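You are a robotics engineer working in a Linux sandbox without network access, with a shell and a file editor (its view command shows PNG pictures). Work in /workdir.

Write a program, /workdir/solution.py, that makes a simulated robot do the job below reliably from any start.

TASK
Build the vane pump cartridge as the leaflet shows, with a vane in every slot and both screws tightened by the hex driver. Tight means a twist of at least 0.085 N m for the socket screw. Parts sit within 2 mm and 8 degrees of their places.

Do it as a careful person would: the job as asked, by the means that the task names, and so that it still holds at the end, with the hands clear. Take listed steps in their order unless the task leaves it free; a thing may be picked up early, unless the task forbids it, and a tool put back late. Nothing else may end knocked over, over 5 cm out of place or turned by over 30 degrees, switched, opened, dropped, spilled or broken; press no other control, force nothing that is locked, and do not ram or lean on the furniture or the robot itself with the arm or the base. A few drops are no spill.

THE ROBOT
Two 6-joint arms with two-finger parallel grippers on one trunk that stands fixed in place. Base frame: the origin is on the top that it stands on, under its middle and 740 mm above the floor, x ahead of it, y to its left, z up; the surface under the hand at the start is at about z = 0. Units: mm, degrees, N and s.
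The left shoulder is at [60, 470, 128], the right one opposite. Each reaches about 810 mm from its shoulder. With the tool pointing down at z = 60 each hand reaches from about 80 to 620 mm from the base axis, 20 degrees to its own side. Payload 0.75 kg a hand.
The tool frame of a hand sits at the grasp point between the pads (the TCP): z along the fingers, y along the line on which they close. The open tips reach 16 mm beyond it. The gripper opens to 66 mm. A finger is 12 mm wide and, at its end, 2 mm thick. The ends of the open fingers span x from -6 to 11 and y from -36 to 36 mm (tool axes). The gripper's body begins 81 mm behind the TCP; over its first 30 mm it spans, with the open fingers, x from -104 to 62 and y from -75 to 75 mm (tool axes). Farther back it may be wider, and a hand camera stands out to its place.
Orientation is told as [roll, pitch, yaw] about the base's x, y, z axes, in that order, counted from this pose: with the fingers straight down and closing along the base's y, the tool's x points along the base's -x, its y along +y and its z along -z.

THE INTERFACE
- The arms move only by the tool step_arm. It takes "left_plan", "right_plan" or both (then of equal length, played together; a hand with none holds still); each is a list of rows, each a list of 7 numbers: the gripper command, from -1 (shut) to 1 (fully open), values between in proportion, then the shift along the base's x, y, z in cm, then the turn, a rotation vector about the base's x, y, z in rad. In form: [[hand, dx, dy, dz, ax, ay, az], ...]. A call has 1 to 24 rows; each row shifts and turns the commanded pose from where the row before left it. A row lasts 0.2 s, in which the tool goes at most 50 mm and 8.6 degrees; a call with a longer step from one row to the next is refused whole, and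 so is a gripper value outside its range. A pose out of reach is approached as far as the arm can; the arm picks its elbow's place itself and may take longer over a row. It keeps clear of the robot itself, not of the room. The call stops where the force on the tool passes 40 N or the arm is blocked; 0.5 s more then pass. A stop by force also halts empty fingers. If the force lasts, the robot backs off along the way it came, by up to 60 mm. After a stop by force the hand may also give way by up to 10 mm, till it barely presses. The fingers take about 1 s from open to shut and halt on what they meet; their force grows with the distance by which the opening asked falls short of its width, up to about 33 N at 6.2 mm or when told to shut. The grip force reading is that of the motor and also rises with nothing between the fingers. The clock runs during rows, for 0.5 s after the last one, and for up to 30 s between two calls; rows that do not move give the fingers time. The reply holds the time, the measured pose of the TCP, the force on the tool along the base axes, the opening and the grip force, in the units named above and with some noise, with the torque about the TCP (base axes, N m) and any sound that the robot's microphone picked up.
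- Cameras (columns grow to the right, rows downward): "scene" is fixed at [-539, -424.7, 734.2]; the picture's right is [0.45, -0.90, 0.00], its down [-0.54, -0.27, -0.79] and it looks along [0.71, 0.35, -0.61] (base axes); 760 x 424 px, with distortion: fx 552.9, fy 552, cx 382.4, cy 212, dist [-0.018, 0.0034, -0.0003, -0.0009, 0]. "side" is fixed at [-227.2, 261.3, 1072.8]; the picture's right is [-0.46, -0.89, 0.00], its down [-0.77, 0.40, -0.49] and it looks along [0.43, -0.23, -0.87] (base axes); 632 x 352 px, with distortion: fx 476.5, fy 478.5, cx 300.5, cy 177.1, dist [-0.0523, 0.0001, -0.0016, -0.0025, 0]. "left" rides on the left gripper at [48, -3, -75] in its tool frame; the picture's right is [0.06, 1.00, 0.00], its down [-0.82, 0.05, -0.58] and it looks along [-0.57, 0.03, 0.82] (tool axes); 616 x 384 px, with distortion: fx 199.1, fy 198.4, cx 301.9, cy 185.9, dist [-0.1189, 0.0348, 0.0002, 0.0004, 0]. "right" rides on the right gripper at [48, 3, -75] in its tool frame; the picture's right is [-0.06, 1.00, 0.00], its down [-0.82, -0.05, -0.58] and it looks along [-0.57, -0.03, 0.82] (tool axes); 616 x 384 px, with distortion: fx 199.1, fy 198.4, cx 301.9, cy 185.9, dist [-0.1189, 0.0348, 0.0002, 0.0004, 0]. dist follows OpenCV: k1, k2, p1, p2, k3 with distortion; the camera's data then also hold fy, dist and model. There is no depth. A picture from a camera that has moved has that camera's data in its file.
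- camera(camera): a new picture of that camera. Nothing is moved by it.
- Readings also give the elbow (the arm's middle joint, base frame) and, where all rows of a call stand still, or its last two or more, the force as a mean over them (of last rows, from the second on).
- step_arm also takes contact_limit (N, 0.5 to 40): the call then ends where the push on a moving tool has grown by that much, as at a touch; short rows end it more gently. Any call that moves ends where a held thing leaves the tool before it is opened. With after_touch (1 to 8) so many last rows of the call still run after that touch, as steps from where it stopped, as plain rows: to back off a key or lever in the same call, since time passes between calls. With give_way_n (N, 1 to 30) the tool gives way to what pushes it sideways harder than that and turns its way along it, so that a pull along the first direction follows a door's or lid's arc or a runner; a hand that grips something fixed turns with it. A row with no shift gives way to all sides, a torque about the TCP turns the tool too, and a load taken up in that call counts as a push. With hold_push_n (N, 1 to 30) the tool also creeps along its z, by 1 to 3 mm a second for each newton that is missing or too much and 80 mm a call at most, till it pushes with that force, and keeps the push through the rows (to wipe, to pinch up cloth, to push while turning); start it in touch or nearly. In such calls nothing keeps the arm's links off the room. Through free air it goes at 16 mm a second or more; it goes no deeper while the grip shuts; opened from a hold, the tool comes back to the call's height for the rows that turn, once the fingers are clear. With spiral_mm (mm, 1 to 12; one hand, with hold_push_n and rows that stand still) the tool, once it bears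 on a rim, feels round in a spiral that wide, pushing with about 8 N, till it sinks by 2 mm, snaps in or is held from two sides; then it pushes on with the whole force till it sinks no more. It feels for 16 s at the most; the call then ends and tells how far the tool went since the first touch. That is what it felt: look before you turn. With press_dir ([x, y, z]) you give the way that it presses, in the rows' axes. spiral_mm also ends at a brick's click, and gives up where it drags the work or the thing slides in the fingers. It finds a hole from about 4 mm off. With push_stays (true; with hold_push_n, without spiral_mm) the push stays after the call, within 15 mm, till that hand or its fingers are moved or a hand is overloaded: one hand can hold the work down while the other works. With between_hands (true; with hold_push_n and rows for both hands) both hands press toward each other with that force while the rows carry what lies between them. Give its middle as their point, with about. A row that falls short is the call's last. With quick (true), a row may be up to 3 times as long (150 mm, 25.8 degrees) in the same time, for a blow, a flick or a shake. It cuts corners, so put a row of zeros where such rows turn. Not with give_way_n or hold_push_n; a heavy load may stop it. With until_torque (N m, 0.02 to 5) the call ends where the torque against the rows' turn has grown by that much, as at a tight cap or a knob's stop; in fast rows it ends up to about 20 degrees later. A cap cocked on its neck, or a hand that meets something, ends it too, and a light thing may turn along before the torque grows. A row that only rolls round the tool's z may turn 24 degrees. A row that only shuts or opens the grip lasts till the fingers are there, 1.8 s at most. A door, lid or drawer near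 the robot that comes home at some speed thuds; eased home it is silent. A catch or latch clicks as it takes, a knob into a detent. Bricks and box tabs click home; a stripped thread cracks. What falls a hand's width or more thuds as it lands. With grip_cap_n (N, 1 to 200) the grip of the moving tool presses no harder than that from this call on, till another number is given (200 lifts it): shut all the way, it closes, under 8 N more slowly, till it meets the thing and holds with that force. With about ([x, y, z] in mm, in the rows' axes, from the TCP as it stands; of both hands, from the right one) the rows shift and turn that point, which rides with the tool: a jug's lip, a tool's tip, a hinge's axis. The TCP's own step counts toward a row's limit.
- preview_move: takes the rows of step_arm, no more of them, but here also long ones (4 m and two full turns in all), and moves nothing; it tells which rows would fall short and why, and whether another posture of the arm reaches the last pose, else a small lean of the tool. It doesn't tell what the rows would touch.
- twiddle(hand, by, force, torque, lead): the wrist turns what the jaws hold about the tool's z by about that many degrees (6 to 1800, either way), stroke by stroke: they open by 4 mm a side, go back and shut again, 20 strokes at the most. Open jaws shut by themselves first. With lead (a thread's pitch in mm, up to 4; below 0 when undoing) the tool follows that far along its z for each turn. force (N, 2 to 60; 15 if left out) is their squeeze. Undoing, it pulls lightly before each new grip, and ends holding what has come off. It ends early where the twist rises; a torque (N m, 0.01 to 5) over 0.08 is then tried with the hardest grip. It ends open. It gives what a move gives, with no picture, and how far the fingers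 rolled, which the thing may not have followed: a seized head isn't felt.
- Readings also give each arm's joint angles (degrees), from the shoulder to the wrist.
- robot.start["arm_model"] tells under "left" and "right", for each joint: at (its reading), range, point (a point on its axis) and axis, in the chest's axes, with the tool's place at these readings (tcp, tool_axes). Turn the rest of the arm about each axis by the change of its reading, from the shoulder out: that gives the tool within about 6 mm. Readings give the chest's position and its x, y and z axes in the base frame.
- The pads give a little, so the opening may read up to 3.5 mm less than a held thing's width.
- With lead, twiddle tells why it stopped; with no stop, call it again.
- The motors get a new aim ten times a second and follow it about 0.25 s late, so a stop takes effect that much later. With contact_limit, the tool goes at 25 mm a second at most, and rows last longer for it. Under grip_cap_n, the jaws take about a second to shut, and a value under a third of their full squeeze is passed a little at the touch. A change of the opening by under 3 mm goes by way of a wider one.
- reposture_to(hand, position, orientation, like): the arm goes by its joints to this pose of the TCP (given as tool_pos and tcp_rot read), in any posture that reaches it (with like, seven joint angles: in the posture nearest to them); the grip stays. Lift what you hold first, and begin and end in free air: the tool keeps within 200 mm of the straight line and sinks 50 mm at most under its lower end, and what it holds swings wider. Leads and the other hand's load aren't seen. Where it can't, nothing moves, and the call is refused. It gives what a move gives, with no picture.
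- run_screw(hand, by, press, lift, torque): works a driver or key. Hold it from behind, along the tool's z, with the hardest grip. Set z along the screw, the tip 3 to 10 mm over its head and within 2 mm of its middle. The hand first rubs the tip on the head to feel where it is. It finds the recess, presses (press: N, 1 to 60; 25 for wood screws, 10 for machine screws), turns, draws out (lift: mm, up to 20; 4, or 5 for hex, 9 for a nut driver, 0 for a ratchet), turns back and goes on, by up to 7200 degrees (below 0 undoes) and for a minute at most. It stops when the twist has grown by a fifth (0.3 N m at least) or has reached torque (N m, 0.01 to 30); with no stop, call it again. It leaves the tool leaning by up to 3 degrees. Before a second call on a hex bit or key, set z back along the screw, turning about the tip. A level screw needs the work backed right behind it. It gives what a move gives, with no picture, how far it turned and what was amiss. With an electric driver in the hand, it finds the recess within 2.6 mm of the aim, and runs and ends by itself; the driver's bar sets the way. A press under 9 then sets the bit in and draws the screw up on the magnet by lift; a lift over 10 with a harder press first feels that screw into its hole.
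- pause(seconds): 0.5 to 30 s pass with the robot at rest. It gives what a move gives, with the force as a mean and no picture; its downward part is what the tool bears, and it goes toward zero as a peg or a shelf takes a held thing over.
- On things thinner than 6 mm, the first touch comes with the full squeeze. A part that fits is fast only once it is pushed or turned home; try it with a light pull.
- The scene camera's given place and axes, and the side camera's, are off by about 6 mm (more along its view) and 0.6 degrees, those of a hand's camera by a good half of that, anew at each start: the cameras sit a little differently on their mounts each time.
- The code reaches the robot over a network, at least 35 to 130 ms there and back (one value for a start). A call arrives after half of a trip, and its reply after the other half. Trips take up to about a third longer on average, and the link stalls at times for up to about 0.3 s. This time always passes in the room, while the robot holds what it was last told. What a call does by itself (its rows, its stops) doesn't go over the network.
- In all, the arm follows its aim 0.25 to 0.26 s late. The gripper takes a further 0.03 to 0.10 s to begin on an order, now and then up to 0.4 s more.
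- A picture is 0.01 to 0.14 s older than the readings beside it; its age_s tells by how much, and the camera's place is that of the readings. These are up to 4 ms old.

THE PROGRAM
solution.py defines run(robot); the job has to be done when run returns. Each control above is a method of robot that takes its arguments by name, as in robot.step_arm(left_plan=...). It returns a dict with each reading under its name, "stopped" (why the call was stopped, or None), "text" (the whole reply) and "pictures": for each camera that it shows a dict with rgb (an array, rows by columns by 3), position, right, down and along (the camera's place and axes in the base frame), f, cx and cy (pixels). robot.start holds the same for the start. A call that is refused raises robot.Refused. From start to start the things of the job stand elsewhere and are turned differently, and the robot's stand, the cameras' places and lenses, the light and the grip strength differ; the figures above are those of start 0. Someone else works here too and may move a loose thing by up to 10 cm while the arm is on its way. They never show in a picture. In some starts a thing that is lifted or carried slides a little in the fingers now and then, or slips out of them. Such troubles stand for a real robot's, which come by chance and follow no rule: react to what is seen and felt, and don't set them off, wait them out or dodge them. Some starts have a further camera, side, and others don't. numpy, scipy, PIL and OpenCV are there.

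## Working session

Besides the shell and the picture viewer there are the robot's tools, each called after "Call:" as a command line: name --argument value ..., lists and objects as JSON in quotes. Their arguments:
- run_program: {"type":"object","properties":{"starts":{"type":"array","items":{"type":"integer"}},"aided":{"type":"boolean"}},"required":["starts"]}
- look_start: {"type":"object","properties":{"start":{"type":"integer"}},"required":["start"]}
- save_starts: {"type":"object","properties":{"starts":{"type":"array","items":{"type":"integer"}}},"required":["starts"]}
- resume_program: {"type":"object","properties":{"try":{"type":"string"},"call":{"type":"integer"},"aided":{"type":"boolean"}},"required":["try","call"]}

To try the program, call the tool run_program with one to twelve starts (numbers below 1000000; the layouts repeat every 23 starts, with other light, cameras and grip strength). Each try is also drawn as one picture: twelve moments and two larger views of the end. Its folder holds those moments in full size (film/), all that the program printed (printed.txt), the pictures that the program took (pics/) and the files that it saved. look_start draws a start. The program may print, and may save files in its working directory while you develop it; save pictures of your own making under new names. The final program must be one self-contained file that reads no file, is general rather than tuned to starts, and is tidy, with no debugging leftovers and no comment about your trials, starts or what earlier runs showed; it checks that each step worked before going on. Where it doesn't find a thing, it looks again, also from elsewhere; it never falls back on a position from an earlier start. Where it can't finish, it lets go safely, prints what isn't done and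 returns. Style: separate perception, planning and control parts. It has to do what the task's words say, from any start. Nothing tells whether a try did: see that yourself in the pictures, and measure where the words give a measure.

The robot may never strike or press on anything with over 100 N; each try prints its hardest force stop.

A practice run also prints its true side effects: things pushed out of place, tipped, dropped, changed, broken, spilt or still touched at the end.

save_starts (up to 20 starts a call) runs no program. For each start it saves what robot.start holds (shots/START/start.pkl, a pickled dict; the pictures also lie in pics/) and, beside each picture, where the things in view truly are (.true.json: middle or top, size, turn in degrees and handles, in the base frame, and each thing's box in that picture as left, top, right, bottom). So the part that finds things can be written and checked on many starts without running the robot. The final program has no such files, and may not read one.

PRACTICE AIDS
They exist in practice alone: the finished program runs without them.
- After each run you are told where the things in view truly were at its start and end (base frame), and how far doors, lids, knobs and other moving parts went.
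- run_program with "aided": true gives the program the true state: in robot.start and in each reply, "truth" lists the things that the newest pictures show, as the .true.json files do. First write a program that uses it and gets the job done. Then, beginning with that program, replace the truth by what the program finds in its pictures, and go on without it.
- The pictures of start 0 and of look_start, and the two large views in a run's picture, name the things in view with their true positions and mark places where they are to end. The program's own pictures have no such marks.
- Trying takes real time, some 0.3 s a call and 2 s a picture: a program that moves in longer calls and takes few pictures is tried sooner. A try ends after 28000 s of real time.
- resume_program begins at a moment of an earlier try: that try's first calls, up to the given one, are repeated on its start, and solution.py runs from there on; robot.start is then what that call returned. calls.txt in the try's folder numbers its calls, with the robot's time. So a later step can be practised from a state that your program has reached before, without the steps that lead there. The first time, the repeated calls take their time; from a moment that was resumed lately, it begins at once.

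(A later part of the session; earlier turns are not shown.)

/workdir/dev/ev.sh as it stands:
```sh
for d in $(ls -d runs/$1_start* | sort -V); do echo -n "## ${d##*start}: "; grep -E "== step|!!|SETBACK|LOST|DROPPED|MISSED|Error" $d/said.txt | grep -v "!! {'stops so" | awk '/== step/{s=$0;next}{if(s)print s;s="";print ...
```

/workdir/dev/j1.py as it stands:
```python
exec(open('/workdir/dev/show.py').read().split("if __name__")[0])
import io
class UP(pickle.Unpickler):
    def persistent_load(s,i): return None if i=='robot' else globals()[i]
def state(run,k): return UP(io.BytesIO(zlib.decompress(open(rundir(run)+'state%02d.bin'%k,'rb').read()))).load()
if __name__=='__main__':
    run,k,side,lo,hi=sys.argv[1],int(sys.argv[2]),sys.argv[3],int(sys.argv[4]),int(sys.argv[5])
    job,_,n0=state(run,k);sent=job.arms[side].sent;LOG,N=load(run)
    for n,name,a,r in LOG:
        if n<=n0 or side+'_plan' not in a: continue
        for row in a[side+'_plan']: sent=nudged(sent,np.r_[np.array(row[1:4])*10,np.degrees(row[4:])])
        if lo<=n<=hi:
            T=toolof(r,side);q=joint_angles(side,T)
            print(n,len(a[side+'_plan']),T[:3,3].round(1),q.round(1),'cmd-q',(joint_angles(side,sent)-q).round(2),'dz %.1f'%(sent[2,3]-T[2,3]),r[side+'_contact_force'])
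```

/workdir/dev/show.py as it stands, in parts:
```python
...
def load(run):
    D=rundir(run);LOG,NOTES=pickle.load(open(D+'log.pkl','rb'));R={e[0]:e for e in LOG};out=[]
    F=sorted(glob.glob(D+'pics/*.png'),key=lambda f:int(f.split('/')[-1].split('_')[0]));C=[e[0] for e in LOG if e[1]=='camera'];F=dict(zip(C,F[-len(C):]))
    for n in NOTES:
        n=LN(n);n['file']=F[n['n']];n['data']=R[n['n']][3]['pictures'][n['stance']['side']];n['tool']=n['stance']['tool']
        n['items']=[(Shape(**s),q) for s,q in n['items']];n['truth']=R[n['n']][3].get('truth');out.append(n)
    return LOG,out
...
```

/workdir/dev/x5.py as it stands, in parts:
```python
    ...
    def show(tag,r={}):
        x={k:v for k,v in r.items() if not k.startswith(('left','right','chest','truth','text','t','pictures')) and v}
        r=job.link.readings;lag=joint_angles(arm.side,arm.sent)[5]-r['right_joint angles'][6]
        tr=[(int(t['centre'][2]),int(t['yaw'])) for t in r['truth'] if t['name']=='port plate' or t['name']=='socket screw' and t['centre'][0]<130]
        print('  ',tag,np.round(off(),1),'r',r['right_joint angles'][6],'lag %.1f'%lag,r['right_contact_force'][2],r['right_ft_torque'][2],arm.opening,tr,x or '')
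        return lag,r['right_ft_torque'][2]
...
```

```bash
cd /workdir; bash dev/ev.sh 027
```

```text
## 0:  [6 cam ring ] 147 Fr40
## 2:  [8 vane ] 228 MISSED vane [9 vane ] 266 MISSED vane [10 vane ] 301 MISSED vane
## 3:  [14 vane ] 335 MISSED vane [20 tighten screw ] 513 SETBACK step_arm was refused: the rows must be a list o 526 SETBACK step_arm was refused: the rows must be a list o 540 SETBACK step_arm was refused: the rows must be a list o 553 SETBACK step_arm was refused: the rows must be a list o 571 SETBACK step_arm was refused: the rows must be a list o 587 SETBACK step_arm was refused: the rows must be a list o 605 SETBACK step_arm was refused: the rows must be a list o 624 SETBACK step_arm was refused: the rows must be a list o
## 4:  [17 top plate ] 446 OOR 448 OOR 450 OOR
## 14:  [6 cam ring ] 143 Fl40 150 MISSED cam ring 168 MISSED cam ring 177 Fl40 182 MISSED cam ring 190 Fl40 196 MISSED cam ring 203 Fl40 213 MISSED cam ring 221 Fl40 222 Fl40 224 MISSED cam ring 226 SETBACK the cam ring does not go in 234 Fl40 235 Fl40 239 MISSED cam ring 247 Fl40 256 MISSED cam ring 265 Fl40 270 MISSED cam ring 280 Fl40 288 MISSED cam ring 296 Fl40 302 MISSED cam ring 310 Fl40 316 MISSED cam ring 318 SETBACK the cam ring does not go in 326 Fl40 333 MISSED cam ring 340 Fl40 347 MISSED cam ring 355 Fl40 364 MISSED cam ring 372 Fl40 381 MISSED cam ring 390 Fl40 391 Fl40 393 MISSED cam ring 403 Fl40 409 MISSED cam ring 411 SETBACK the cam ring does not go in 417 Fl40 422 MISSED cam ring 429 Fl40 435 MISSED cam ring 442 Fl40 447 MISSED cam ring 455 Fl40 462 MISSED cam ring 470 Fl40 471 Fl40 473 MISSED cam ring 480 Fl40 489 MISSED cam ring 491 SETBACK the cam ring does not go in 497 Fl40 506 MISSED cam ring 513 Fl40 521 MISSED cam ring 529 Fl40 538 MISSED cam ring 556 MISSED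 cam ring 564 Fl40 571 MISSED cam ring 585 MISSED cam ring 587 SETBACK the cam ring does not go in 593 Fl40 601 MISSED cam ring 608 Fl40 614 MISSED cam ring 623 Fl40 631 MISSED cam ring 639 Fl40 644 MISSED cam ring 653 Fl40 654 Fl40 656 MISSED cam ring 663 Fl40 669 MISSED cam ring 671 SETBACK the cam ring does not go in 679 Fl40 683 MISSED cam ring 690 Fl40 691 Fl40 693 MISSED cam ring 701 Fl40 702 Fl40 704 MISSED cam ring 712 Fl40 716 MISSED cam ring 731 MISSED cam ring 740 Fl40 741 Fl40 743 MISSED cam ring 745 SETBACK the cam ring does not go in 752 Fl40 761 MISSED cam ring 768 Fl40 774 MISSED cam ring 791 MISSED cam ring 800 Fl40 805 MISSED cam ring 813 Fl40 819 MISSED cam ring 837 MISSED cam ring 839 SETBACK the cam ring does not go in
## 16: 
## 20:  [2 stand the port plate in reach t ] 47 DROPPED ('port plate' 48 left [7 vane ] 190 MISSED vane [12 vane ] 318 MISSED vane [13 vane ] 354 MISSED vane [14 vane ] 388 MISSED vane
## 21:  [10 vane ] 267 MISSED vane 280 MISSED vane [16 vane ] 463 MISSED vane [17 top plate ] 497 left 497 DROPPED ('top plate' 530 MISSED top plate 543 MISSED top plate 558 MISSED top plate 561 left 561 DROPPED ('top plate'
```

```bash
cd /workdir && s() { sed -n "/^ *$2 /,/^ *$3 /p" runs/027_start$1/said.txt | sed -E 's/ +/ /g' | cut -c1-${4:-130}; }; grep -m1 refused runs/027_start3/said.txt; s 14 136 170 200 | sed -E 's/\] \[.*//' | head -24;  python3 dev/j1.py 027s14 6 left 136 146; python3 - <<'E'
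import pickle,numpy as np
np.set_printoptions(suppress=True,precision=2)
for s,n,k in ((14,143,'left'),(0,147,'right')):
  L,_=pickle.load(open('/workdir/runs/027_start%d/log.pkl'%s,'rb'))
  for e in L:
    if e[0]==n: print(np.array(e[2][k+'_plan'])[:,1:4].round(1).tolist(),e[3]['stopped'][:30],e[3][k+'_tool_pos'])
E
```

```text
 513   SETBACK step_arm was refused: the rows must be a list of 1 to 24 entries
136 14 [127.9   5.2  89.5] [-80.8  27.7  77.2  -2.2  78.8 -87.8] cmd-q [-0.24 -0.68 -0.65 -0.27 -0.59 -0.35] dz 8.7 [-3.2, 16.5, -6.7]
137 7 [144.2  70.9  85.4] [-76.9  15.   97.9  -2.7  68.3 -84. ] cmd-q [ 0.17 -0.58  0.56 -0.22 -1.09  0.25] dz 1.5 [0.1, -1.2, 1.0]
138 5 [146.4  74.   84.3] [-76.5  14.9  98.4  -2.6  68.3 -83.3] cmd-q [ 0.21 -0.4   0.39 -0.15 -1.21  0.06] dz 1.0 [0.4, -1.3, 0.5]
140 17 [166.3 -64.6  80.4] [-77.8  44.5  49.4  -2.6  88.3 -85.7] cmd-q [-0.26 -1.03  0.69 -0.03 -1.29 -0.08] dz 6.2 [0.4, -2.5, 0.3]
141 5 [163.5 -65.4  80.1] [-78.1  44.5  49.3  -2.6  88.3 -85.8] cmd-q [-0.31 -2.66  0.72 -0.   -1.12 -0.23] dz 21.6 [4.8, -22.0, -3.3]
143 11 [155.8 -51.5  66.6] [-78.8  42.6  55.5  -2.2  85.9 -86.9] cmd-q [ -3.25 -16.78  24.97   1.23 -12.85  -5.65] dz 21.2 [-4.4, 19.6, -6.9]
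144 9 [127.1   1.1  72.1] [-81.4  27.7  80.6  -1.2  72.8 -92.2] cmd-q [ -4.56 -13.46  18.51   1.97  -8.94  -7.52] dz 13.7 [0.5, -1.8, 0.0]
145 5 [125.4   1.6  68.8] [-81.6  27.7  81.2  -1.2  72.1 -92.4] cmd-q [ -4.58 -13.28  18.36   1.96  -8.86  -7.47] dz 13.3 [-0.1, -1.0, 0.8]
146 3 [125.4   1.1  62.5] [-81.6  28.   81.9  -1.2  70.8 -92.4] cmd-q [ -4.57 -13.05  18.48   1.97  -9.03  -7.5 ] dz 11.6 [-0.3, -1.5, 1.6]
[[-0.4, 0.7, 0.8], [-0.4, 0.8, 0.1], [-0.4, 0.8, 0.1], [-0.6, 1.1, 0.2], [-0.6, 1.1, 0.2], [-0.6, 1.1, 0.2], [-0.6, 1.1, 0.2], [-0.0, 0.0, -1.8], [-0.0, 0.0, -1.0], [-0.0, 0.0, -0.6], [0.0, 0.0, 0.0]] stopped in row 3 (left hand):  [155.8, -51.5, 66.6]
[[0.1, -0.8, 1.9], [0.1, -0.9, 0.0], [0.1, -0.9, 0.0], [0.2, -1.4, 0.1], [0.2, -1.4, 0.1], [0.2, -1.4, 0.1], [0.2, -1.4, 0.1], [0.3, -2.8, 0.2], [0.3, -2.8, 0.2], [-0.0, -0.0, -1.8], [-0.0, -0.0, -0.6], [-0.0, -0.0, -0.6], [0.0, 0.0, 0.0]] stopped in row 3 (right hand): [160.6, 46.0, 65.2]
```

```bash
cd /workdir && cat > dev/s.sh <<'E'
awk -v a=$2 -v b=$3 '$1>=a && $1<=b' runs/${1/s/_start}/said.txt | sed -E -e 's/ +/ /g' -e '/ look /s/\] \[.*/]/' -e 's/\[ /[/g; s/ \]/]/g' | cut -c1-${4:-130}
E
bash dev/s.sh 027s14 128 168; python3 dev/show.py 027s14 r=125,172 box=90,0,520,230 sc=1.1 cols=3 max=9
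```

```text
 128 look port plate 197 236 [0.24 0.05 0.16 0.15 0.81 0.06]
 128 spin -0.4 124 160
 128 == step 6 fit cam ring 1 of 1 t 240.1
 128 TAKE cam ring left 1 6
 130 settled 1 [0.08 -1.38 0.76 0.16 0.02 -0.09]
 131 look cam ring 206 261 [1.21 -1.71 0.85 -0.72 -0.04 0.31]
 132 settled 1 [0.84 0.24 0.24 -0.22 -0.07 -0.07]
 133 settled 1 [0.26 0.35 0.43 0.25 -0.1 0.25]
 134 gripped 17.0 29.1 [-0.34 0.71 -0.93 0.03 0.15 -0.15]
 135 INSERT cam ring 7
 138 settled 2 [1.29 -0.9 -0.64 0.06 -0.15 0.14]
 139 held cam ring 137 190 [2.31 0.21 -0.24 -0.29 0.7 3.42]
 139 look port plate 95 118 [-0.97 0.52 0.23 0.04 -0.16 0.49]
 139 spin -1.6 68 94
 141 settled 2 [-0.91 0.21 3.83 -0.25 -0.09 -0.06]
 142 held cam ring 137 191 [0.09 0.14 -0.06 -0.36 0.54 -0.54]
 142 look port plate 194 219 [-0.14 0.53 0.69 -0.13 0.18 -0.28]
 142 spin -0.5 121 160
 143 !! {'stopped': 'stopped in row 3 (left hand): the force on the tool passed its limit at 40 N (the readings are from after the
 143 UNSETTLED 0 [-35.85 67.01 -0.38 -0.53 -1.65 3.2]
 145 settled 2 [-0.23 0.22 -0.85 0.08 0.06 -0.16]
 149 lowered 18.3 15.7 22.7 [1.6, -1.1, 8.1]
 150 held cam ring 73 190 [0.56 -0.44 0.06 1.18 0.27 3.47]
 150 MISSED cam ring
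 151 held cam ring 76 184 [-2.39 0.15 -0.58 -0.13 1.17 -1.13]
 154 settled 2 [1.04 -0.98 -1.17 0.25 -0.01 -0.19]
 155 held cam ring 81 181 [0.77 -0.57 -0.96 2.1 -2.5 -3.4]
 155 look port plate 103 114 [-0.11 -0.29 -0.26 0.04 -0.19 0.07]
 155 spin -0.8 73 99
 158 settled 3 [-0.08 0.28 -2.23 -0.19 -0.03 -0.08]
 159 held cam ring 80 196 [-0.44 -1.44 -0.55 -0.27 2.37 2.24]
 159 look port plate 198 223 [0.07 0.54 -0.65 -0.11 -0.06 -0.04]
 159 spin -0.6 115 160
 161 settled 2 [2.14 0.54 -0.9 0.41 0.05 0.09]
 166 settled 5 [-0.37 0.35 -0.05 -0.01 0.05 -0.23]
 168 lowered 17.6 6.7 13.2 [0.5, -1.4, 6.2]
 168 MISSED cam ring
```

View /workdir/v/a.png

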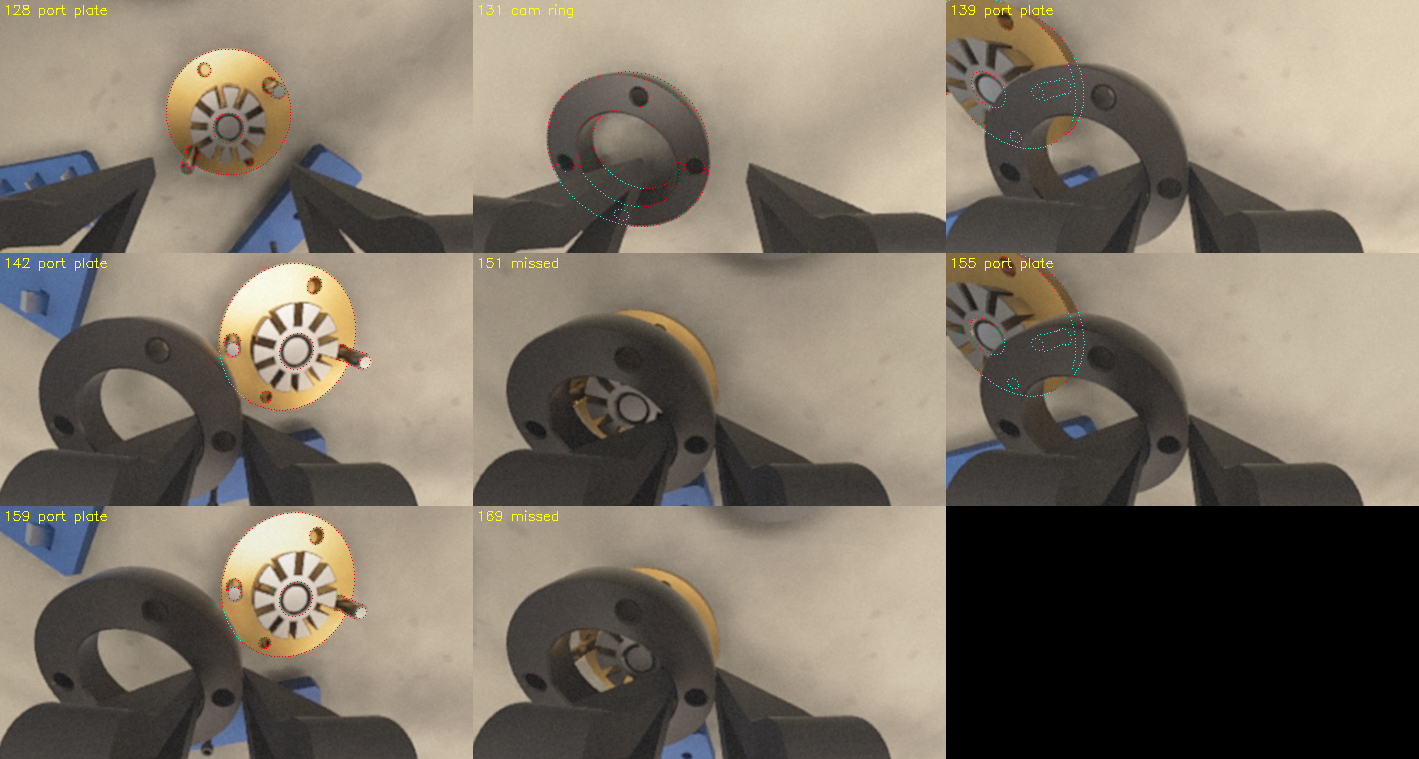

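```bash
cd /workdir && cat > dev/hv.py <<'E'
exec(open('/workdir/dev/show.py').read().split("if __name__")[0])
LOG,N=load('027s14')
for n,name,a,r in LOG:
    if 141<=n<=152: print(n,name,[(t['name'][:4],t['centre'],t['yaw']) for t in r.get('truth',[]) if t['name'] in('cam ring','port plate','locating pin')],r.get('left_tool_pos'))
print(r['truth'][0])
E
python3 dev/hv.py; bash dev/s.sh 027s21 488 562 | grep -v -E "settled|spin"
```

```text
141 step_arm [('port', [123.0, -38.0, 16.0], 51.0), ('cam ', [160.0, -106.0, 70.0], 48.0), ('loca', [120.0, -4.0, 24.0], 31.0), ('loca', [127.0, -72.0, 24.0], 131.0)] [163.5, -65.4, 80.1]
142 camera [('port', [123.0, -38.0, 16.0], 51.0), ('cam ', [160.0, -105.0, 69.0], 48.0), ('loca', [120.0, -4.0, 24.0], 31.0), ('loca', [127.0, -72.0, 24.0], 131.0)] None
143 step_arm [('port', [123.0, -38.0, 16.0], 51.0), ('cam ', [152.0, -92.0, 56.0], 48.0), ('loca', [120.0, -4.0, 24.0], 31.0), ('loca', [127.0, -72.0, 24.0], 131.0)] [155.8, -51.5, 66.6]
144 step_arm [('port', [123.0, -38.0, 16.0], 51.0), ('cam ', [125.0, -39.0, 63.0], 50.0), ('loca', [120.0, -4.0, 24.0], 31.0), ('loca', [127.0, -72.0, 24.0], 131.0)] [127.1, 1.1, 72.1]
145 step_arm [('port', [123.0, -38.0, 16.0], 51.0), ('cam ', [123.0, -38.0, 60.0], 50.0), ('loca', [120.0, -4.0, 24.0], 31.0), ('loca', [127.0, -72.0, 24.0], 131.0)] [125.4, 1.6, 68.8]
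146 step_arm [('port', [123.0, -38.0, 16.0], 51.0), ('cam ', [123.0, -39.0, 54.0], 50.0), ('loca', [120.0, -4.0, 24.0], 31.0), ('loca', [127.0, -72.0, 24.0], 131.0)] [125.4, 1.1, 62.5]
147 step_arm [('port', [123.0, -38.0, 16.0], 51.0), ('cam ', [123.0, -38.0, 47.0], 50.0), ('loca', [120.0, -4.0, 24.0], 30.0), ('loca', [126.0, -72.0, 24.0], 130.0)] [125.5, 1.9, 55.7]
148 step_arm [('port', [123.0, -38.0, 16.0], 51.0), ('cam ', [125.0, -39.0, 46.0], 50.0), ('loca', [120.0, -5.0, 24.0], 31.0), ('loca', [127.0, -73.0, 24.0], 130.0)] [126.6, 0.9, 54.1]
149 step_arm [('port', [123.0, -38.0, 16.0], 51.0), ('cam ', [125.0, -40.0, 45.0], 50.0), ('loca', [120.0, -5.0, 24.0], 31.0), ('loca', [127.0, -73.0, 24.0], 130.0)] [127.2, 0.3, 53.1]
150 camera [('port', [123.0, -38.0, 16.0], 51.0), ('cam ', [125.0, -40.0, 45.0], 50.0), ('loca', [120.0, -5.0, 24.0], 31.0), ('loca', [127.0, -73.0, 24.0], 130.0)] None
151 camera [('port', [123.0, -38.0, 16.0], 51.0), ('cam ', [125.0, -40.0, 45.0], 50.0), ('loca', [121.0, -5.0, 24.0], 31.0), ('loca', [127.0, -73.0, 24.0], 130.0)] None
152 step_arm [('port', [123.0, -38.0, 16.0], 51.0), ('cam ', [125.0, -39.0, 73.0], 50.0), ('loca', [120.0, -5.0, 24.0], 35.0), ('loca', [127.0, -72.0, 24.0], 134.0)] [127.0, 1.4, 81.8]
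{'name': 'port plate', 'centre': [122.0, -39.0, 16.0], 'size': [84.0, 84.0, 32.0], 'yaw': 51.0, 'tilt': 0, 'foot_top_z': [0.0, 32.0]}
 488 look top plate 226 257 [0.01 -0.01 0.12 0.43 -0.26 -0.01]
 495 gripped 35.5 32.9 [-0.21 -0.08 -1.51 0.13 -0.16 0.11]
 496 INSERT top plate 8
 497 !! {'stopped': 'stopped in row 7 (left hand): the held thing left the tool; the commanded pose is now the measured one'}
 497 DROPPED ('top plate', array([[0.85, 0.53, -0. , 276.53],
 501 find top plate 0.62 (170, 229, array([293.85, 300.09, -0.09]), 81.92828614033519)
 501 TAKE top plate left 1 8
 504 wide 165 250 [0.97 0.11 1.2 0.27 -0.25 -1.89]
 504 look top plate 157 252 [0.98 0.12 1.21 0.29 -0.32 0.74]
 511 gripped 34.6 33.1 [-0.16 -0.46 -1.02 -0.02 0.14 -0.12]
 512 INSERT top plate 7
 516 held top plate 88 224 [1.89 -0.06 3.49 0.34 -0.36 -0.24]
 516 look port plate 217 265 [0.01 -0.21 -0.37 0.12 -0.26 0.37]
 518 held top plate 156 220 [0.04 0.01 5.96 0.33 -1.14 -3.03]
 518 look port plate 92 111 [-0.09 0.42 -0.02 0.21 0.12 -0.01]
 528 UNSETTLED 7 [0.01 -1.13 -0.46 0.07 -0.06 0.08]
 530 lowered 15.0 4.8 13.7 [-0.3, -4.1, 9.0]
 530 MISSED top plate
 531 held top plate 145 221 [-0.38 0.05 0.13 -0.05 -1.43 1.43]
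 534 held top plate 144 220 [-0.06 -0.06 -0.06 -0.73 -0.34 1.28]
 534 look port plate 210 267 [-0.05 -0.99 0.25 -0.11 -0.16 -0.09]
 536 held top plate 144 221 [0.06 0. 0.05 0.22 0.47 -0.12]
 536 look port plate 107 117 [0.18 -0.11 0.17 -0. 0.18 0.27]
 543 lowered 16.0 5.9 15.0 [0.1, -1.8, 9.6]
 543 MISSED top plate
 544 held top plate 150 216 [-0.39 0.06 -0.03 0.19 -1.17 2.48]
 547 held top plate 143 218 [0.02 -0.04 0.04 0.21 -0.14 -2.38]
 547 look port plate 206 266 [-0.15 -0.62 0.04 0.03 -0.18 -0.]
 549 held top plate 154 217 [0. 0.02 0.03 0.26 -0.11 0.06]
 549 look port plate 102 122 [0.46 0.2 0.05 0.03 0.07 -0.08]
 558 lowered 12.8 2.9 11.8 [-0.3, -0.3, 8.2]
 558 MISSED top plate
 559 held top plate 153 217 [-0.3 0.02 -0.1 -0.2 -0.78 -1.5]
 561 !! {'stopped': 'stopped in row 1 (left hand): the held thing left the tool; the commanded pose is now the measured one'}
 561 DROPPED ('top plate', array([[0.66, -0.75, -0.04, 125.93],
```

```bash
cd /workdir && cat > dev/hv.py <<'E'
exec(open('/workdir/dev/show.py').read().split("if __name__")[0])
LOG,N=load('027s14')
print([(n,t['tilt'],t['foot_top_z'][0]) for n,name,a,r in LOG if 141<=n<=152 for t in r.get('truth',[]) if t['name']=='cam ring'])
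print([(n,t['tilt']) for n,name,a,r in LOG if 145<=n<=152 for t in r.get('truth',[]) if t['name']=='locating pin'])
E
python3 dev/hv.py; for s in 0 4; do grep -E "TIGHTEN|STROKE|reached" runs/027_start$s/said.txt | sed -E "s/ +/ /g; s/\[\(16.*//; s/\[ /[/g; s/ \]/]/g; s/\], \[[^]]*, ([-0-9.]+)\]\]/] T\1/; s/, / /g" | awk '/STROKE/{printf "%s",$0;next}/reached/{$1="";$2="";print;next}{print}'; done
```

```text
[(141, 1, 59.0), (142, 1, 58.0), (143, 10, 36.0), (144, 9, 44.0), (145, 9, 41.0), (146, 9, 35.0), (147, 8, 29.0), (148, 8, 28.0), (149, 8, 27.0), (150, 8, 27.0), (151, 8, 27.0), (152, 8, 55.0)]
[(145, 0), (145, 0), (146, 0), (146, 1), (147, 1), (147, 3), (148, 3), (148, 3), (149, 5), (149, 4), (150, 5), (150, 4), (151, 5), (151, 4), (152, 0), (152, 0)]
 512 TIGHTEN 0 195 315 free 0.35
 529 STROKE 315.0 [-1.9 -0.1 97.2] dz [-0.3 -11.4 -11.2] lag [[0.63 0.23 0.13 0.23] T0.03   46.4 [3.02 2.4] misses 0
 545 STROKE 630.0 [-1.1 0.9 97.1] dz [-0.3 -1.3 -1.5] lag [[0.34 0.24 0.24 0.34] T0.01   52.5 [0.61 -0.] misses 0
 561 STROKE 945.0 [-1.5 -0.8 96.3] dz [-0.4 -1. -1.7] lag [[0.08 -0.12 -0.02 0.08] T0.04   52.0 [-0.33 -0.88] misses 0
 577 STROKE 1260.0 [1.2 -0. 98.5] dz [-2.2 -2.8 -3.3] lag [[0.04 0.44 0.44 0.04] T0.0   51.0 [0.76 0.14] misses 0
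 592 STROKE 1575.0 [2.1 0.2 98.1] dz [-0.4 -1. -1.4] lag [[-0.19 0.01 -0.19 -0.09] T0.01   50.9 [1.91 -1.12] misses 0
 623 STROKE 1890.0 [1.5 -0.9 97.9] dz [-2.5 -3.1 -3.4] lag [[0.04 0.14 0.04 -0.06] T0.02   49.7 [0.34 0.86] misses 0
 663 STROKE 2205.0 [0.7 -0.3 97.6] dz [0. -0.3 -2.5] lag [[0.06 -0.04 0.06 -0.04] T0.06   49.8 [2.91 2.19] misses 0
 678 STROKE 2253.0 [4.9 0.1 97.5] dz [-1.8 -2. -2.1] lag [[0.29 0.19 1.09 1.29] T0.23   49.5 [-1.36 1.94] misses 0
 696 STROKE 2309.0 [5.1 -0.4 97.4] dz [-0.2 -0.1 -1.8] lag [[-0.03 0.17 -0.13 2.07] T0.34   50.0 [-2.35 1.13] misses 0
 708 TIGHTEN 1 30 165 free 0.32
 717 STROKE 165.0 [5.1 -0.4 97.3] dz [-0.5 -1. -1.] lag [[0.36 0.26 0.26] T0.04   53.4 [1.19 -0.91] misses 0
 730 STROKE 330.0 [-4.2 -1.8 96.8] dz [-0.2 -0.4 -0.5] lag [[0.01 0.41 0.11] T0.05   57.2 [-1.39 1.03] misses 0
 749 STROKE 495.0 [-1.7 -0.8 96.8] dz [0. -0.4 -0.5] lag [[0.18 -0.12 -0.12] T0.03   59.4 [-0.4 0.85] misses 1
 768 STROKE 660.0 [1.9 -0.6 99.2] dz [-2.5 -2.9 -3.] lag [[0.02 0.12 0.22] T0.02   52.9 [0.3 -0.23] misses 2
 784 STROKE 825.0 [-2.3 -1. 99.] dz [-2.1 -2.5 -2.5] lag [[0.1 0.3 0.2] T0.0   53.0 [0.79 2.42] misses 2
 803 STROKE 990.0 [1. -0.2 98.9] dz [-0.3 -0.3 -0.4] lag [[0.14 0.04 0.14] T0.01   54.6 [0.88 -0.74] misses 2
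 819 STROKE 1155.0 [-0.5 -1. 98.7] dz [-0.2 -0.3 -0.4] lag [[0.22 0.32 -0.08] T0.05   52.4 [1.03 0.88] misses 2
 834 STROKE 1320.0 [-0.6 -0.5 98.6] dz [-0.2 -0.3 -0.2] lag [[0.42 0.12 0.02] T0.01   54.1 [0.09 0.19] misses 2
 854 STROKE 1485.0 [-0.5 -0.3 98.6] dz [0. -0.3 -0.4] lag [[0.47 0.07 0.17] T0.02   51.5 [0.78 0.69] misses 2
 869 STROKE 1650.0 [-0.5 -0.9 98.5] dz [0. -2.7 -2.7] lag [[0.13 0.13 0.13] T0.05   51.2 [0.81 -0.27] misses 2
 891 STROKE 1815.0 [-0.3 -0.6 98.4] dz [-2.2 -2.4 -2.6] lag [[0.1 0.3 0.4 0.1] T0.05   50.9 [0.44 0.32] misses 2
 920 STROKE 1980.0 [1.2 -0.2 98.5] dz [-0.7 -3.1 -3.5] lag [[0.33 0.33 0.43 0.43] T0.04   50.3 [-0.2 -0.62] misses 2
 946 STROKE 2145.0 [-0.6 -0.6 98.1] dz [0.1 -2.6 -2.8] lag [[0.34 0.14 0.24 0.34] T0.04   50.1 [0.63 -0.39] misses 2
 969 STROKE 2219.0 [0.5 -0.4 98.2] dz [0. -2.6 -2.6] lag [[0.58 0.78 0.68 1.18] T0.2   49.7 [0.6 -0.14] misses 2
 984 STROKE 2233.0 [0.7 -0.5 98.] dz [-0.2 -0.2 -0.2] lag [[1.36] [0.23]]   49.7 [0.84 1.87] misses 2
 543 TIGHTEN 0 105 225 free 0.31
 552 STROKE 225.0 [-1.5 0.2 99.7] dz [-2.5 -2.6 -3.] lag [[0.14 0.34 -0.06 0.14] T-0.02   53.4 [0.43 -0.91] misses 0
 567 STROKE 450.0 [-1.3 -1.3 99.5] dz [-2.1 -2.5 -2.8] lag [[0.33 -0.07 0.03 0.03] T0.09   53.7 [-0.06 -0.] misses 0
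 581 STROKE 675.0 [-1.1 0.4 101.8] dz [-0.3 -0.4 -0.8] lag [[0.22 0.12 0.32 0.12] T0.03   56.6 [4.76 -1.05] misses 0
 599 STROKE 900.0 [-0.1 0.4 103.9] dz [-0.1 -0.3 -2.5] lag [[0.11 0.41 -0.29 -0.19] T0.04   52.6 [1.14 -0.4] misses 1
 615 STROKE 1125.0 [-2.5 -1.4 103.8] dz [-2.6 -2.6 -2.8] lag [[0.12 0.22 0.02 0.02] T0.01   52.1 [-0.69 0.18] misses 1
 633 STROKE 1350.0 [0.1 0.2 103.5] dz [-1.7 -3.6 -4.2] lag [[0.23 0.13 0.23 -0.07] T-0.03   51.3 [1.24 -0.16] misses 1
 648 STROKE 1575.0 [-2.5 -1.3 103.2] dz [-0.6 -0.8 -1.] lag [[0.13 -0.17 0.03 0.13] T0.05   50.8 [-0.12 -0.34] misses 1
 669 STROKE 1800.0 [-0.5 -0.5 103.] dz [-2.5 -2.8 -3.] lag [[-0.01 -0.01 -0.11 -0.31] T0.02   50.4 [0.81 0.37] misses 1
 701 STROKE 2025.0 [-1.5 -0.8 102.7] dz [-0.1 -0.1 -0.3] lag [[0.14 0.14 0.24 0.24] T0.02   53.6 [2.78 0.35] misses 1
 727 STROKE 2185.0 [-3.1 -0.7 102.5] dz [-0.1 -0.2 -0.8] lag [[-0.18 0.22 0.92 1.42] T0.24   48.9 [-1.26 0.83] misses 2
 758 STROKE 2410.0 [-0.5 0.2 102.4] dz [0. -0.1 -0.1] lag [[0.26 -0.04 -0.04 0.16] T0.03   53.1 [0.41 0.92] misses 2
 792 STROKE 2635.0 [-0.4 0.4 102.4] dz [0.1 -0.1 -6.] lag [[0.03 -0.07 -0.07 -0.07] T0.03   47.0 [3. 1.93] misses 3
 826 STROKE 2860.0 [0.3 0.2 102.4] dz [0. -0.1 -6.1] lag [[0.09 0.09 -0.01 0.09] T0.04   47.3 [-0.52 1.26] misses 3
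 855 STROKE 3085.0 [2.2 0.4 102.4] dz [-0.1 0.1 -6.1] lag [[0.14 -0.06 0.04 0.04] T-0.01   47.2 [-0.25 0.44] misses 3
 887 STROKE 3310.0 [2.2 0.4 102.4] dz [0. -0.2 -6.] lag [[0.26 -0.04 -0.14 -0.04] T0.0   47.1 [1.79 1.13] misses 3
 904 STROKE 3352.0 [2.2 0.4 102.4] dz [0.1 -0.9 -2.7] lag [[-0.01 -0.01 1.69] T0.25   50.4 [0.09 -0.31] misses 3
 915 TIGHTEN 1 30 150 free 0.35
 927 STROKE 150.0 [3. 0.4 102.2] dz [-0.5 -0.7 -0.9] lag [[0.13 0.13 -0.17] T0.05   54.2 [0.71 -1.46] misses 0
 942 STROKE 300.0 [-3. -2.1 101.9] dz [-2.4 -2.7 -2.7] lag [[0.21 0.01 -0.09] T0.02   53.7 [1.94 1.52] misses 0
 958 STROKE 450.0 [0.5 0.4 102.] dz [-2.6 -3. -3.] lag [[0.25 0.05 -0.25] T0.03   53.3 [0.61 0.1] misses 0
 971 STROKE 600.0 [-2.9 -2.1 101.6] dz [-2.6 -2.7 -2.7] lag [[0.23 0.03 0.03] T0.01   53.4 [2.95 0.75] misses 0
 989 STROKE 750.0 [-0.3 -0.7 101.7] dz [-2.2 -2.5 -2.5] lag [[0.31 0.11 0.11] T-0.02   53.2 [0.7 -0.06] misses 0
1006 STROKE 900.0 [-2.9 -1.5 101.4] dz [-2.5 -2.6 -2.6] lag [[-0.34 0.16 -0.04] T0.05   52.6 [2.41 1.73] misses 0
1020 STROKE 1050.0 [-1. -0.3 101.3] dz [-2.7 -2.9 -2.9] lag [[0.04 -0.16 0.04] T0.03   52.3 [0.86 -0.28] misses 0
1037 STROKE 1200.0 [-0.7 0. 102.7] dz [-2.6 -2.7 -2.7] lag [[0.17 -0.03 0.07] T0.03   52.2 [0.86 0.96] misses 0
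1051 STROKE 1350.0 [-2.2 -1.1 102.6] dz [-2.3 -2.6 -2.5] lag [[-0.23 -0.23 -0.23] T0.06   51.6 [1.4 0.49] misses 0
1066 STROKE 1500.0 [0.4 0.1 102.6] dz [-2.6 -2.8 -2.7] lag [[-0.05 -0.05 -0.25] T0.0   51.6 [1. -1.41] misses 0
1080 STROKE 1650.0 [-0.5 -1.3 102.3] dz [-2.7 -2.5 -2.9] lag [[0.03 -0.07 -0.07] T0.01   50.9 [2.4 -0.15] misses 0
1102 STROKE 1800.0 [-1.3 -1.3 102.3] dz [-2.7 -2.6 -2.7] lag [[-0.13 -0.03 -0.03 0.07] T0.0   50.9 [1.82 -0.18] misses 0
1125 STROKE 1950.0 [-0.5 -0.6 102.3] dz [-0.6 -2.4 -2.6] lag [[0.27 -0.03 0.07 -0.03] T0.03   50.8 [1.29 -0.38] misses 0
1153 STROKE 2100.0 [-2.2 -1.3 102.2] dz [0. -0.2 -0.2] lag [[-0.09 -0.09 0.01 0.01] T0.01   53.0 [0.38 1.51] misses 0
1170 STROKE 2170.0 [-3.9 -0.7 102.1] dz [-0.1 -0.3 0.] lag [[0.02 0.12 0.42 1.22] T0.18   50.6 [-1.06 1.22] misses 1
1183 STROKE 2184.0 [-3. 0.2 105.2] dz [0.1 0.1 0.1] lag [[1.33] [0.2]]   50.8 [0.12 0.92] misses 1
```

```bash
cd /workdir; ls; wc -l src/*; cat mk.py; cat src/a_head.py
```

```text
dev
mk.py
mm.py
mont.py
pics
runs
shots
solution.py
src
start0
v
  212 src/a_head.py
  151 src/b_shapes.py
  236 src/c_vision.py
   87 src/d_belief.py
   77 src/d_search.py
   84 src/d_w_held.py
  120 src/d_x_bench.py
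  145 src/e_plan.py
  164 src/e_z_handling.py
  189 src/f_control.py
  451 src/g_job.py
   55 src/z_dev.py
 1971 total
import sys,glob,base64
o=dict(a.split('=') for a in sys.argv[1:])
s=''.join(open(f).read() for f in sorted(glob.glob('/workdir/src/[a-y]_*.py')))
if 'final' not in o:
    s+=open('/workdir/src/z_dev.py').read()
    s+='LAST=%s\n'%o.get('last',99)
    s+='STATE=%r\n'%(base64.b64encode(open(o['state'],'rb').read()).decode() if 'state' in o else None)
    if 'extra' in o: s+=open(o['extra']).read()
else:
    s=''.join(l for l in s.splitlines(True) if not l.rstrip().endswith('# dev'))
open('/workdir/solution.py','w').write(s.rstrip()+'\n')
compile(s,'s','exec')
"""Builds the vane pump cartridge with two arms.

The leaflet's order is: port plate, two pins, rotor, cam ring, ten vanes, top
plate, two screws. The hex driver then tightens the screws and is put back.

PERCEPTION  fits edge models of the parts to the pictures of the hand cameras
            and learns from each fit how far the arms' readings are off.
PLANNING    picks hands, grips and ways that are in reach and clear.
CONTROL     brings the soft arms to a pose by their readings, grips and presses.
THE JOB     takes the steps in order and checks each one before the next.

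Lengths are in mm, angles in degrees; a pose is a 4 x 4 matrix.
"""
import itertools
from collections import Counter
from dataclasses import dataclass, field
from functools import cached_property, partial

import cv2
import numpy as np
from numpy.linalg import inv, norm
from scipy.linalg import solve_triangular
from scipy.spatial.transform import Rotation


class Trouble(Exception):
    """The job cannot be finished."""


class Setback(Exception):
    """An attempt at a step failed; the step can be tried again."""


class Lost(Setback):
    """The named thing is not where it was."""


class Dropped(Setback):
    """The thing in the hand has left the fingers."""


# ============================================================================
# GEOMETRY
# ============================================================================

DOWN = np.diag([-1.0, 1.0, -1.0, 1.0])  # the tool's axes with the fingers straight down


def frame(position=(0, 0, 0), turn=(0, 0, 0)):
    """The pose with this position and rotation vector."""
    pose = np.eye(4)
    pose[:3, :3] = cv2.Rodrigues(np.radians(np.array(turn, float)))[0]
    pose[:3, 3] = position
    return pose


def upright(x=0.0, y=0.0, z=0.0, yaw=0.0):
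    return frame((x, y, z), (0, 0, yaw))


def nudged(pose, step):
    """The pose shifted by step[:3] and turned about its own origin by step[3:], in outer axes."""
    result = frame(pose[:3, 3] + step[:3], step[3:])
    result[:3, :3] = result[:3, :3] @ pose[:3, :3]
    return result


def step_between(start, end):
    """The step that nudges one pose into the other."""
    turn = Rotation.from_matrix(end[:3, :3] @ start[:3, :3].T).as_rotvec(degrees=True)
    return np.r_[end[:3, 3] - start[:3, 3], turn]


def raised(pose, height):
    return upright(z=height) @ pose


def turned(pose, yaw):
    return nudged(pose, np.r_[0, 0, 0, 0, 0, yaw])


def carried(pose, points):
    """Points given in the pose's frame, in the outer frame."""
    return np.asarray(points) @ pose[:3, :3].T + pose[:3, 3]


def polar(radius, angle):
    angle = np.radians(angle)
    return np.stack([radius * np.cos(angle), radius * np.sin(angle)], -1)


def bearing(vector):
    return float(np.degrees(np.arctan2(vector[1], vector[0])))


def yaw_of(pose):
    return bearing(pose[:, 0])


def flattened(pose):
    """The pose standing upright on the bench."""
    return upright(*pose[:2, 3], 0, yaw_of(pose))


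def wrapped(angle, period=360.0):
    return (angle + period / 2) % period - period / 2


def symmetric_range(half, step):
    count = int(half / step)
    return step * np.arange(-count, count + 1)


def box_points(xs, ys, zs, step):
    axes = [np.linspace(low, high, 2 + int((high - low) / step)) for low, high in (xs, ys, zs)]
    points = np.array(list(itertools.product(*axes)))
    return points[((points == points[0]) | (points == points[-1])).any(1)]


def cylinder_points(radius, foot, top):
    return np.vstack([np.c_[polar(radius, np.arange(0, 360, 20)), np.full(18, z)] for z in (foot, top)])


# ============================================================================
# THE PARTS (each in its own frame: origin under its middle, z up)
# ============================================================================

DISC_RADIUS = 42.0
PORT_HEIGHT, SHAFT_RADIUS, SHAFT_TOP = 14.0, 8.0, 32.0
ROTOR_RADIUS, RING_HEIGHT = 23.45, 20.0
BORE_RADIUS, BORE_OVAL = 25.5, 1.5
FLANGE_HEIGHT, HUB_RADIUS, HUB_TOP = 10.0, 17.75, 23.0
RING_TOP = PORT_HEIGHT + RING_HEIGHT
STACK_TOP = RING_TOP + FLANGE_HEIGHT
PIN_HOLES = polar(34.3, np.array([45.0, 225.0]))
SCREW_HOLES = polar(34.3, np.array([120.0, 300.0]))
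SLOT_ANGLES = 36.0 * np.arange(10)

PIN_RADIUS, PIN_LENGTH = 4.0, 40.0
VANE_WIDTH, VANE_THICKNESS, VANE_HEIGHT = 11.0, 3.0, 20.0
SCREW_LENGTH, SHANK_LENGTH, SHANK_RADIUS, HEAD_RADIUS = 42.0, 36.0, 3.0, 5.0
DRIVER_LENGTH, BIT_LENGTH, BIT_RADIUS, HANDLE_RADIUS = 134.0, 62.0, 2.8, 12.0

SOCKET_FLOOR = 4.0  # pins, vanes, screws and the driver stand this high in their holes
TRAY_SIZE, BLOCK_SIZE = (170.0, 72.0, 10.0), (210.0, 45.0, 18.0)
VANE_SOCKETS = [upright(34.0 * i, y, SOCKET_FLOOR, 90) for y in (-21, 21) for i in range(-2, 3)]
PIN_SOCKETS = [upright(x, 0, SOCKET_FLOOR) for x in (-85, -47)]
SCREW_SOCKETS = [upright(x, 0, SOCKET_FLOOR) for x in (-9, 29)]
DRIVER_SOCKET = upright(85, 0, SOCKET_FLOOR)
COLLAR_RADIUS, COLLAR_TOP = 8.4, 34.0

BODIES = {  # convex pieces that hold each part
    "port plate": [cylinder_points(DISC_RADIUS + 0.7, 0, PORT_HEIGHT)],
    "pin": [cylinder_points(PIN_RADIUS, 0, PIN_LENGTH)],
    "rotor": [cylinder_points(ROTOR_RADIUS + 0.5, 0, RING_HEIGHT)],
    "cam ring": [cylinder_points(DISC_RADIUS + 0.7, 0, RING_HEIGHT)],
    "vane": [box_points((-VANE_WIDTH / 2, VANE_WIDTH / 2), (-VANE_THICKNESS / 2, VANE_THICKNESS / 2),
                        (0, VANE_HEIGHT), 30)],
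    "top plate": [cylinder_points(DISC_RADIUS + 0.7, 0, FLANGE_HEIGHT),
                  cylinder_points(HUB_RADIUS, FLANGE_HEIGHT, HUB_TOP)],
    "screw": [cylinder_points(SHANK_RADIUS, 0, SHANK_LENGTH),
              cylinder_points(HEAD_RADIUS, SHANK_LENGTH, SCREW_LENGTH)],
    "hex driver": [cylinder_points(BIT_RADIUS, 0, BIT_LENGTH),
                   cylinder_points(HANDLE_RADIUS, BIT_LENGTH + 4, DRIVER_LENGTH)],
}


# ============================================================================
# THE ARMS' KINEMATICS
# ============================================================================

SHOULDERS = {"left": np.array([60.0, 470.0, 128.0]), "right": np.array([60.0, -470.0, 128.0])}
UPPER_ARM, ELBOW_OFFSET, FOREARM, HAND_LENGTH = 305.94, 11.31, 300.0, 200.0
JOINT_LOW = np.array([-175.0, -104.0, 2.0, -175.0, -105.0, -175.0])
JOINT_HIGH = np.array([175.0, 70.0, 178.0, 175.0, 126.0, 175.0])
TIP_X, TIP_Z = 3.4, 16.0  # the middle of the fingertips in the tool frame


def wrist_of(tool):
    return tool[:3, 3] - HAND_LENGTH * tool[:3, 2]


def joint_angles(side, tool):
    """Waist, shoulder, elbow, forearm roll, wrist pitch and wrist roll for a tool pose."""
    wrist = wrist_of(tool) - SHOULDERS[side]
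    span = norm(wrist)
    at_shoulder, at_elbow = np.degrees(np.arccos(np.clip(
        [(UPPER_ARM ** 2 + span ** 2 - FOREARM ** 2) / (2 * UPPER_ARM * span),
         (UPPER_ARM ** 2 + FOREARM ** 2 - span ** 2) / (2 * UPPER_ARM * FOREARM)], -1, 1)))
    waist = bearing(wrist)
    shoulder = bearing((wrist[2], norm(wrist[:2]))) - at_shoulder - ELBOW_OFFSET
    elbow = 180 - at_elbow + ELBOW_OFFSET
    hand = (upright(yaw=waist) @ frame(turn=(0, shoulder + elbow - 90, 0))).T @ tool
    return np.array([waist, shoulder, elbow, bearing((-hand[2, 2], hand[1, 2])),
                     bearing((hand[0, 2], norm(hand[1:3, 2]))), bearing((-hand[0, 0], hand[0, 1]))])


def by_turns(centres, axes, point):
    """How a pose at the point is nudged by a degree about each of the axes, as columns."""
    axes = axes / norm(axes, axis=1, keepdims=True)
    return np.c_[np.radians(np.cross(axes, point - centres)), axes].T


def joint_jacobian(side, tool, point):
    waist, shoulder = joint_angles(side, tool)[:2]
    upper = upright(*SHOULDERS[side], waist) @ frame(turn=(0, shoulder + ELBOW_OFFSET, 0))
    elbow, wrist = carried(upper, (0, 0, UPPER_ARM)), wrist_of(tool)
    axes = np.array([(0, 0, 1), upper[:3, 1], upper[:3, 1], wrist - elbow,
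                     np.cross(wrist - elbow, tool[:3, 2]), tool[:3, 2]])
    return by_turns(np.array([SHOULDERS[side], SHOULDERS[side], elbow, wrist, wrist, wrist]), axes, point)
```

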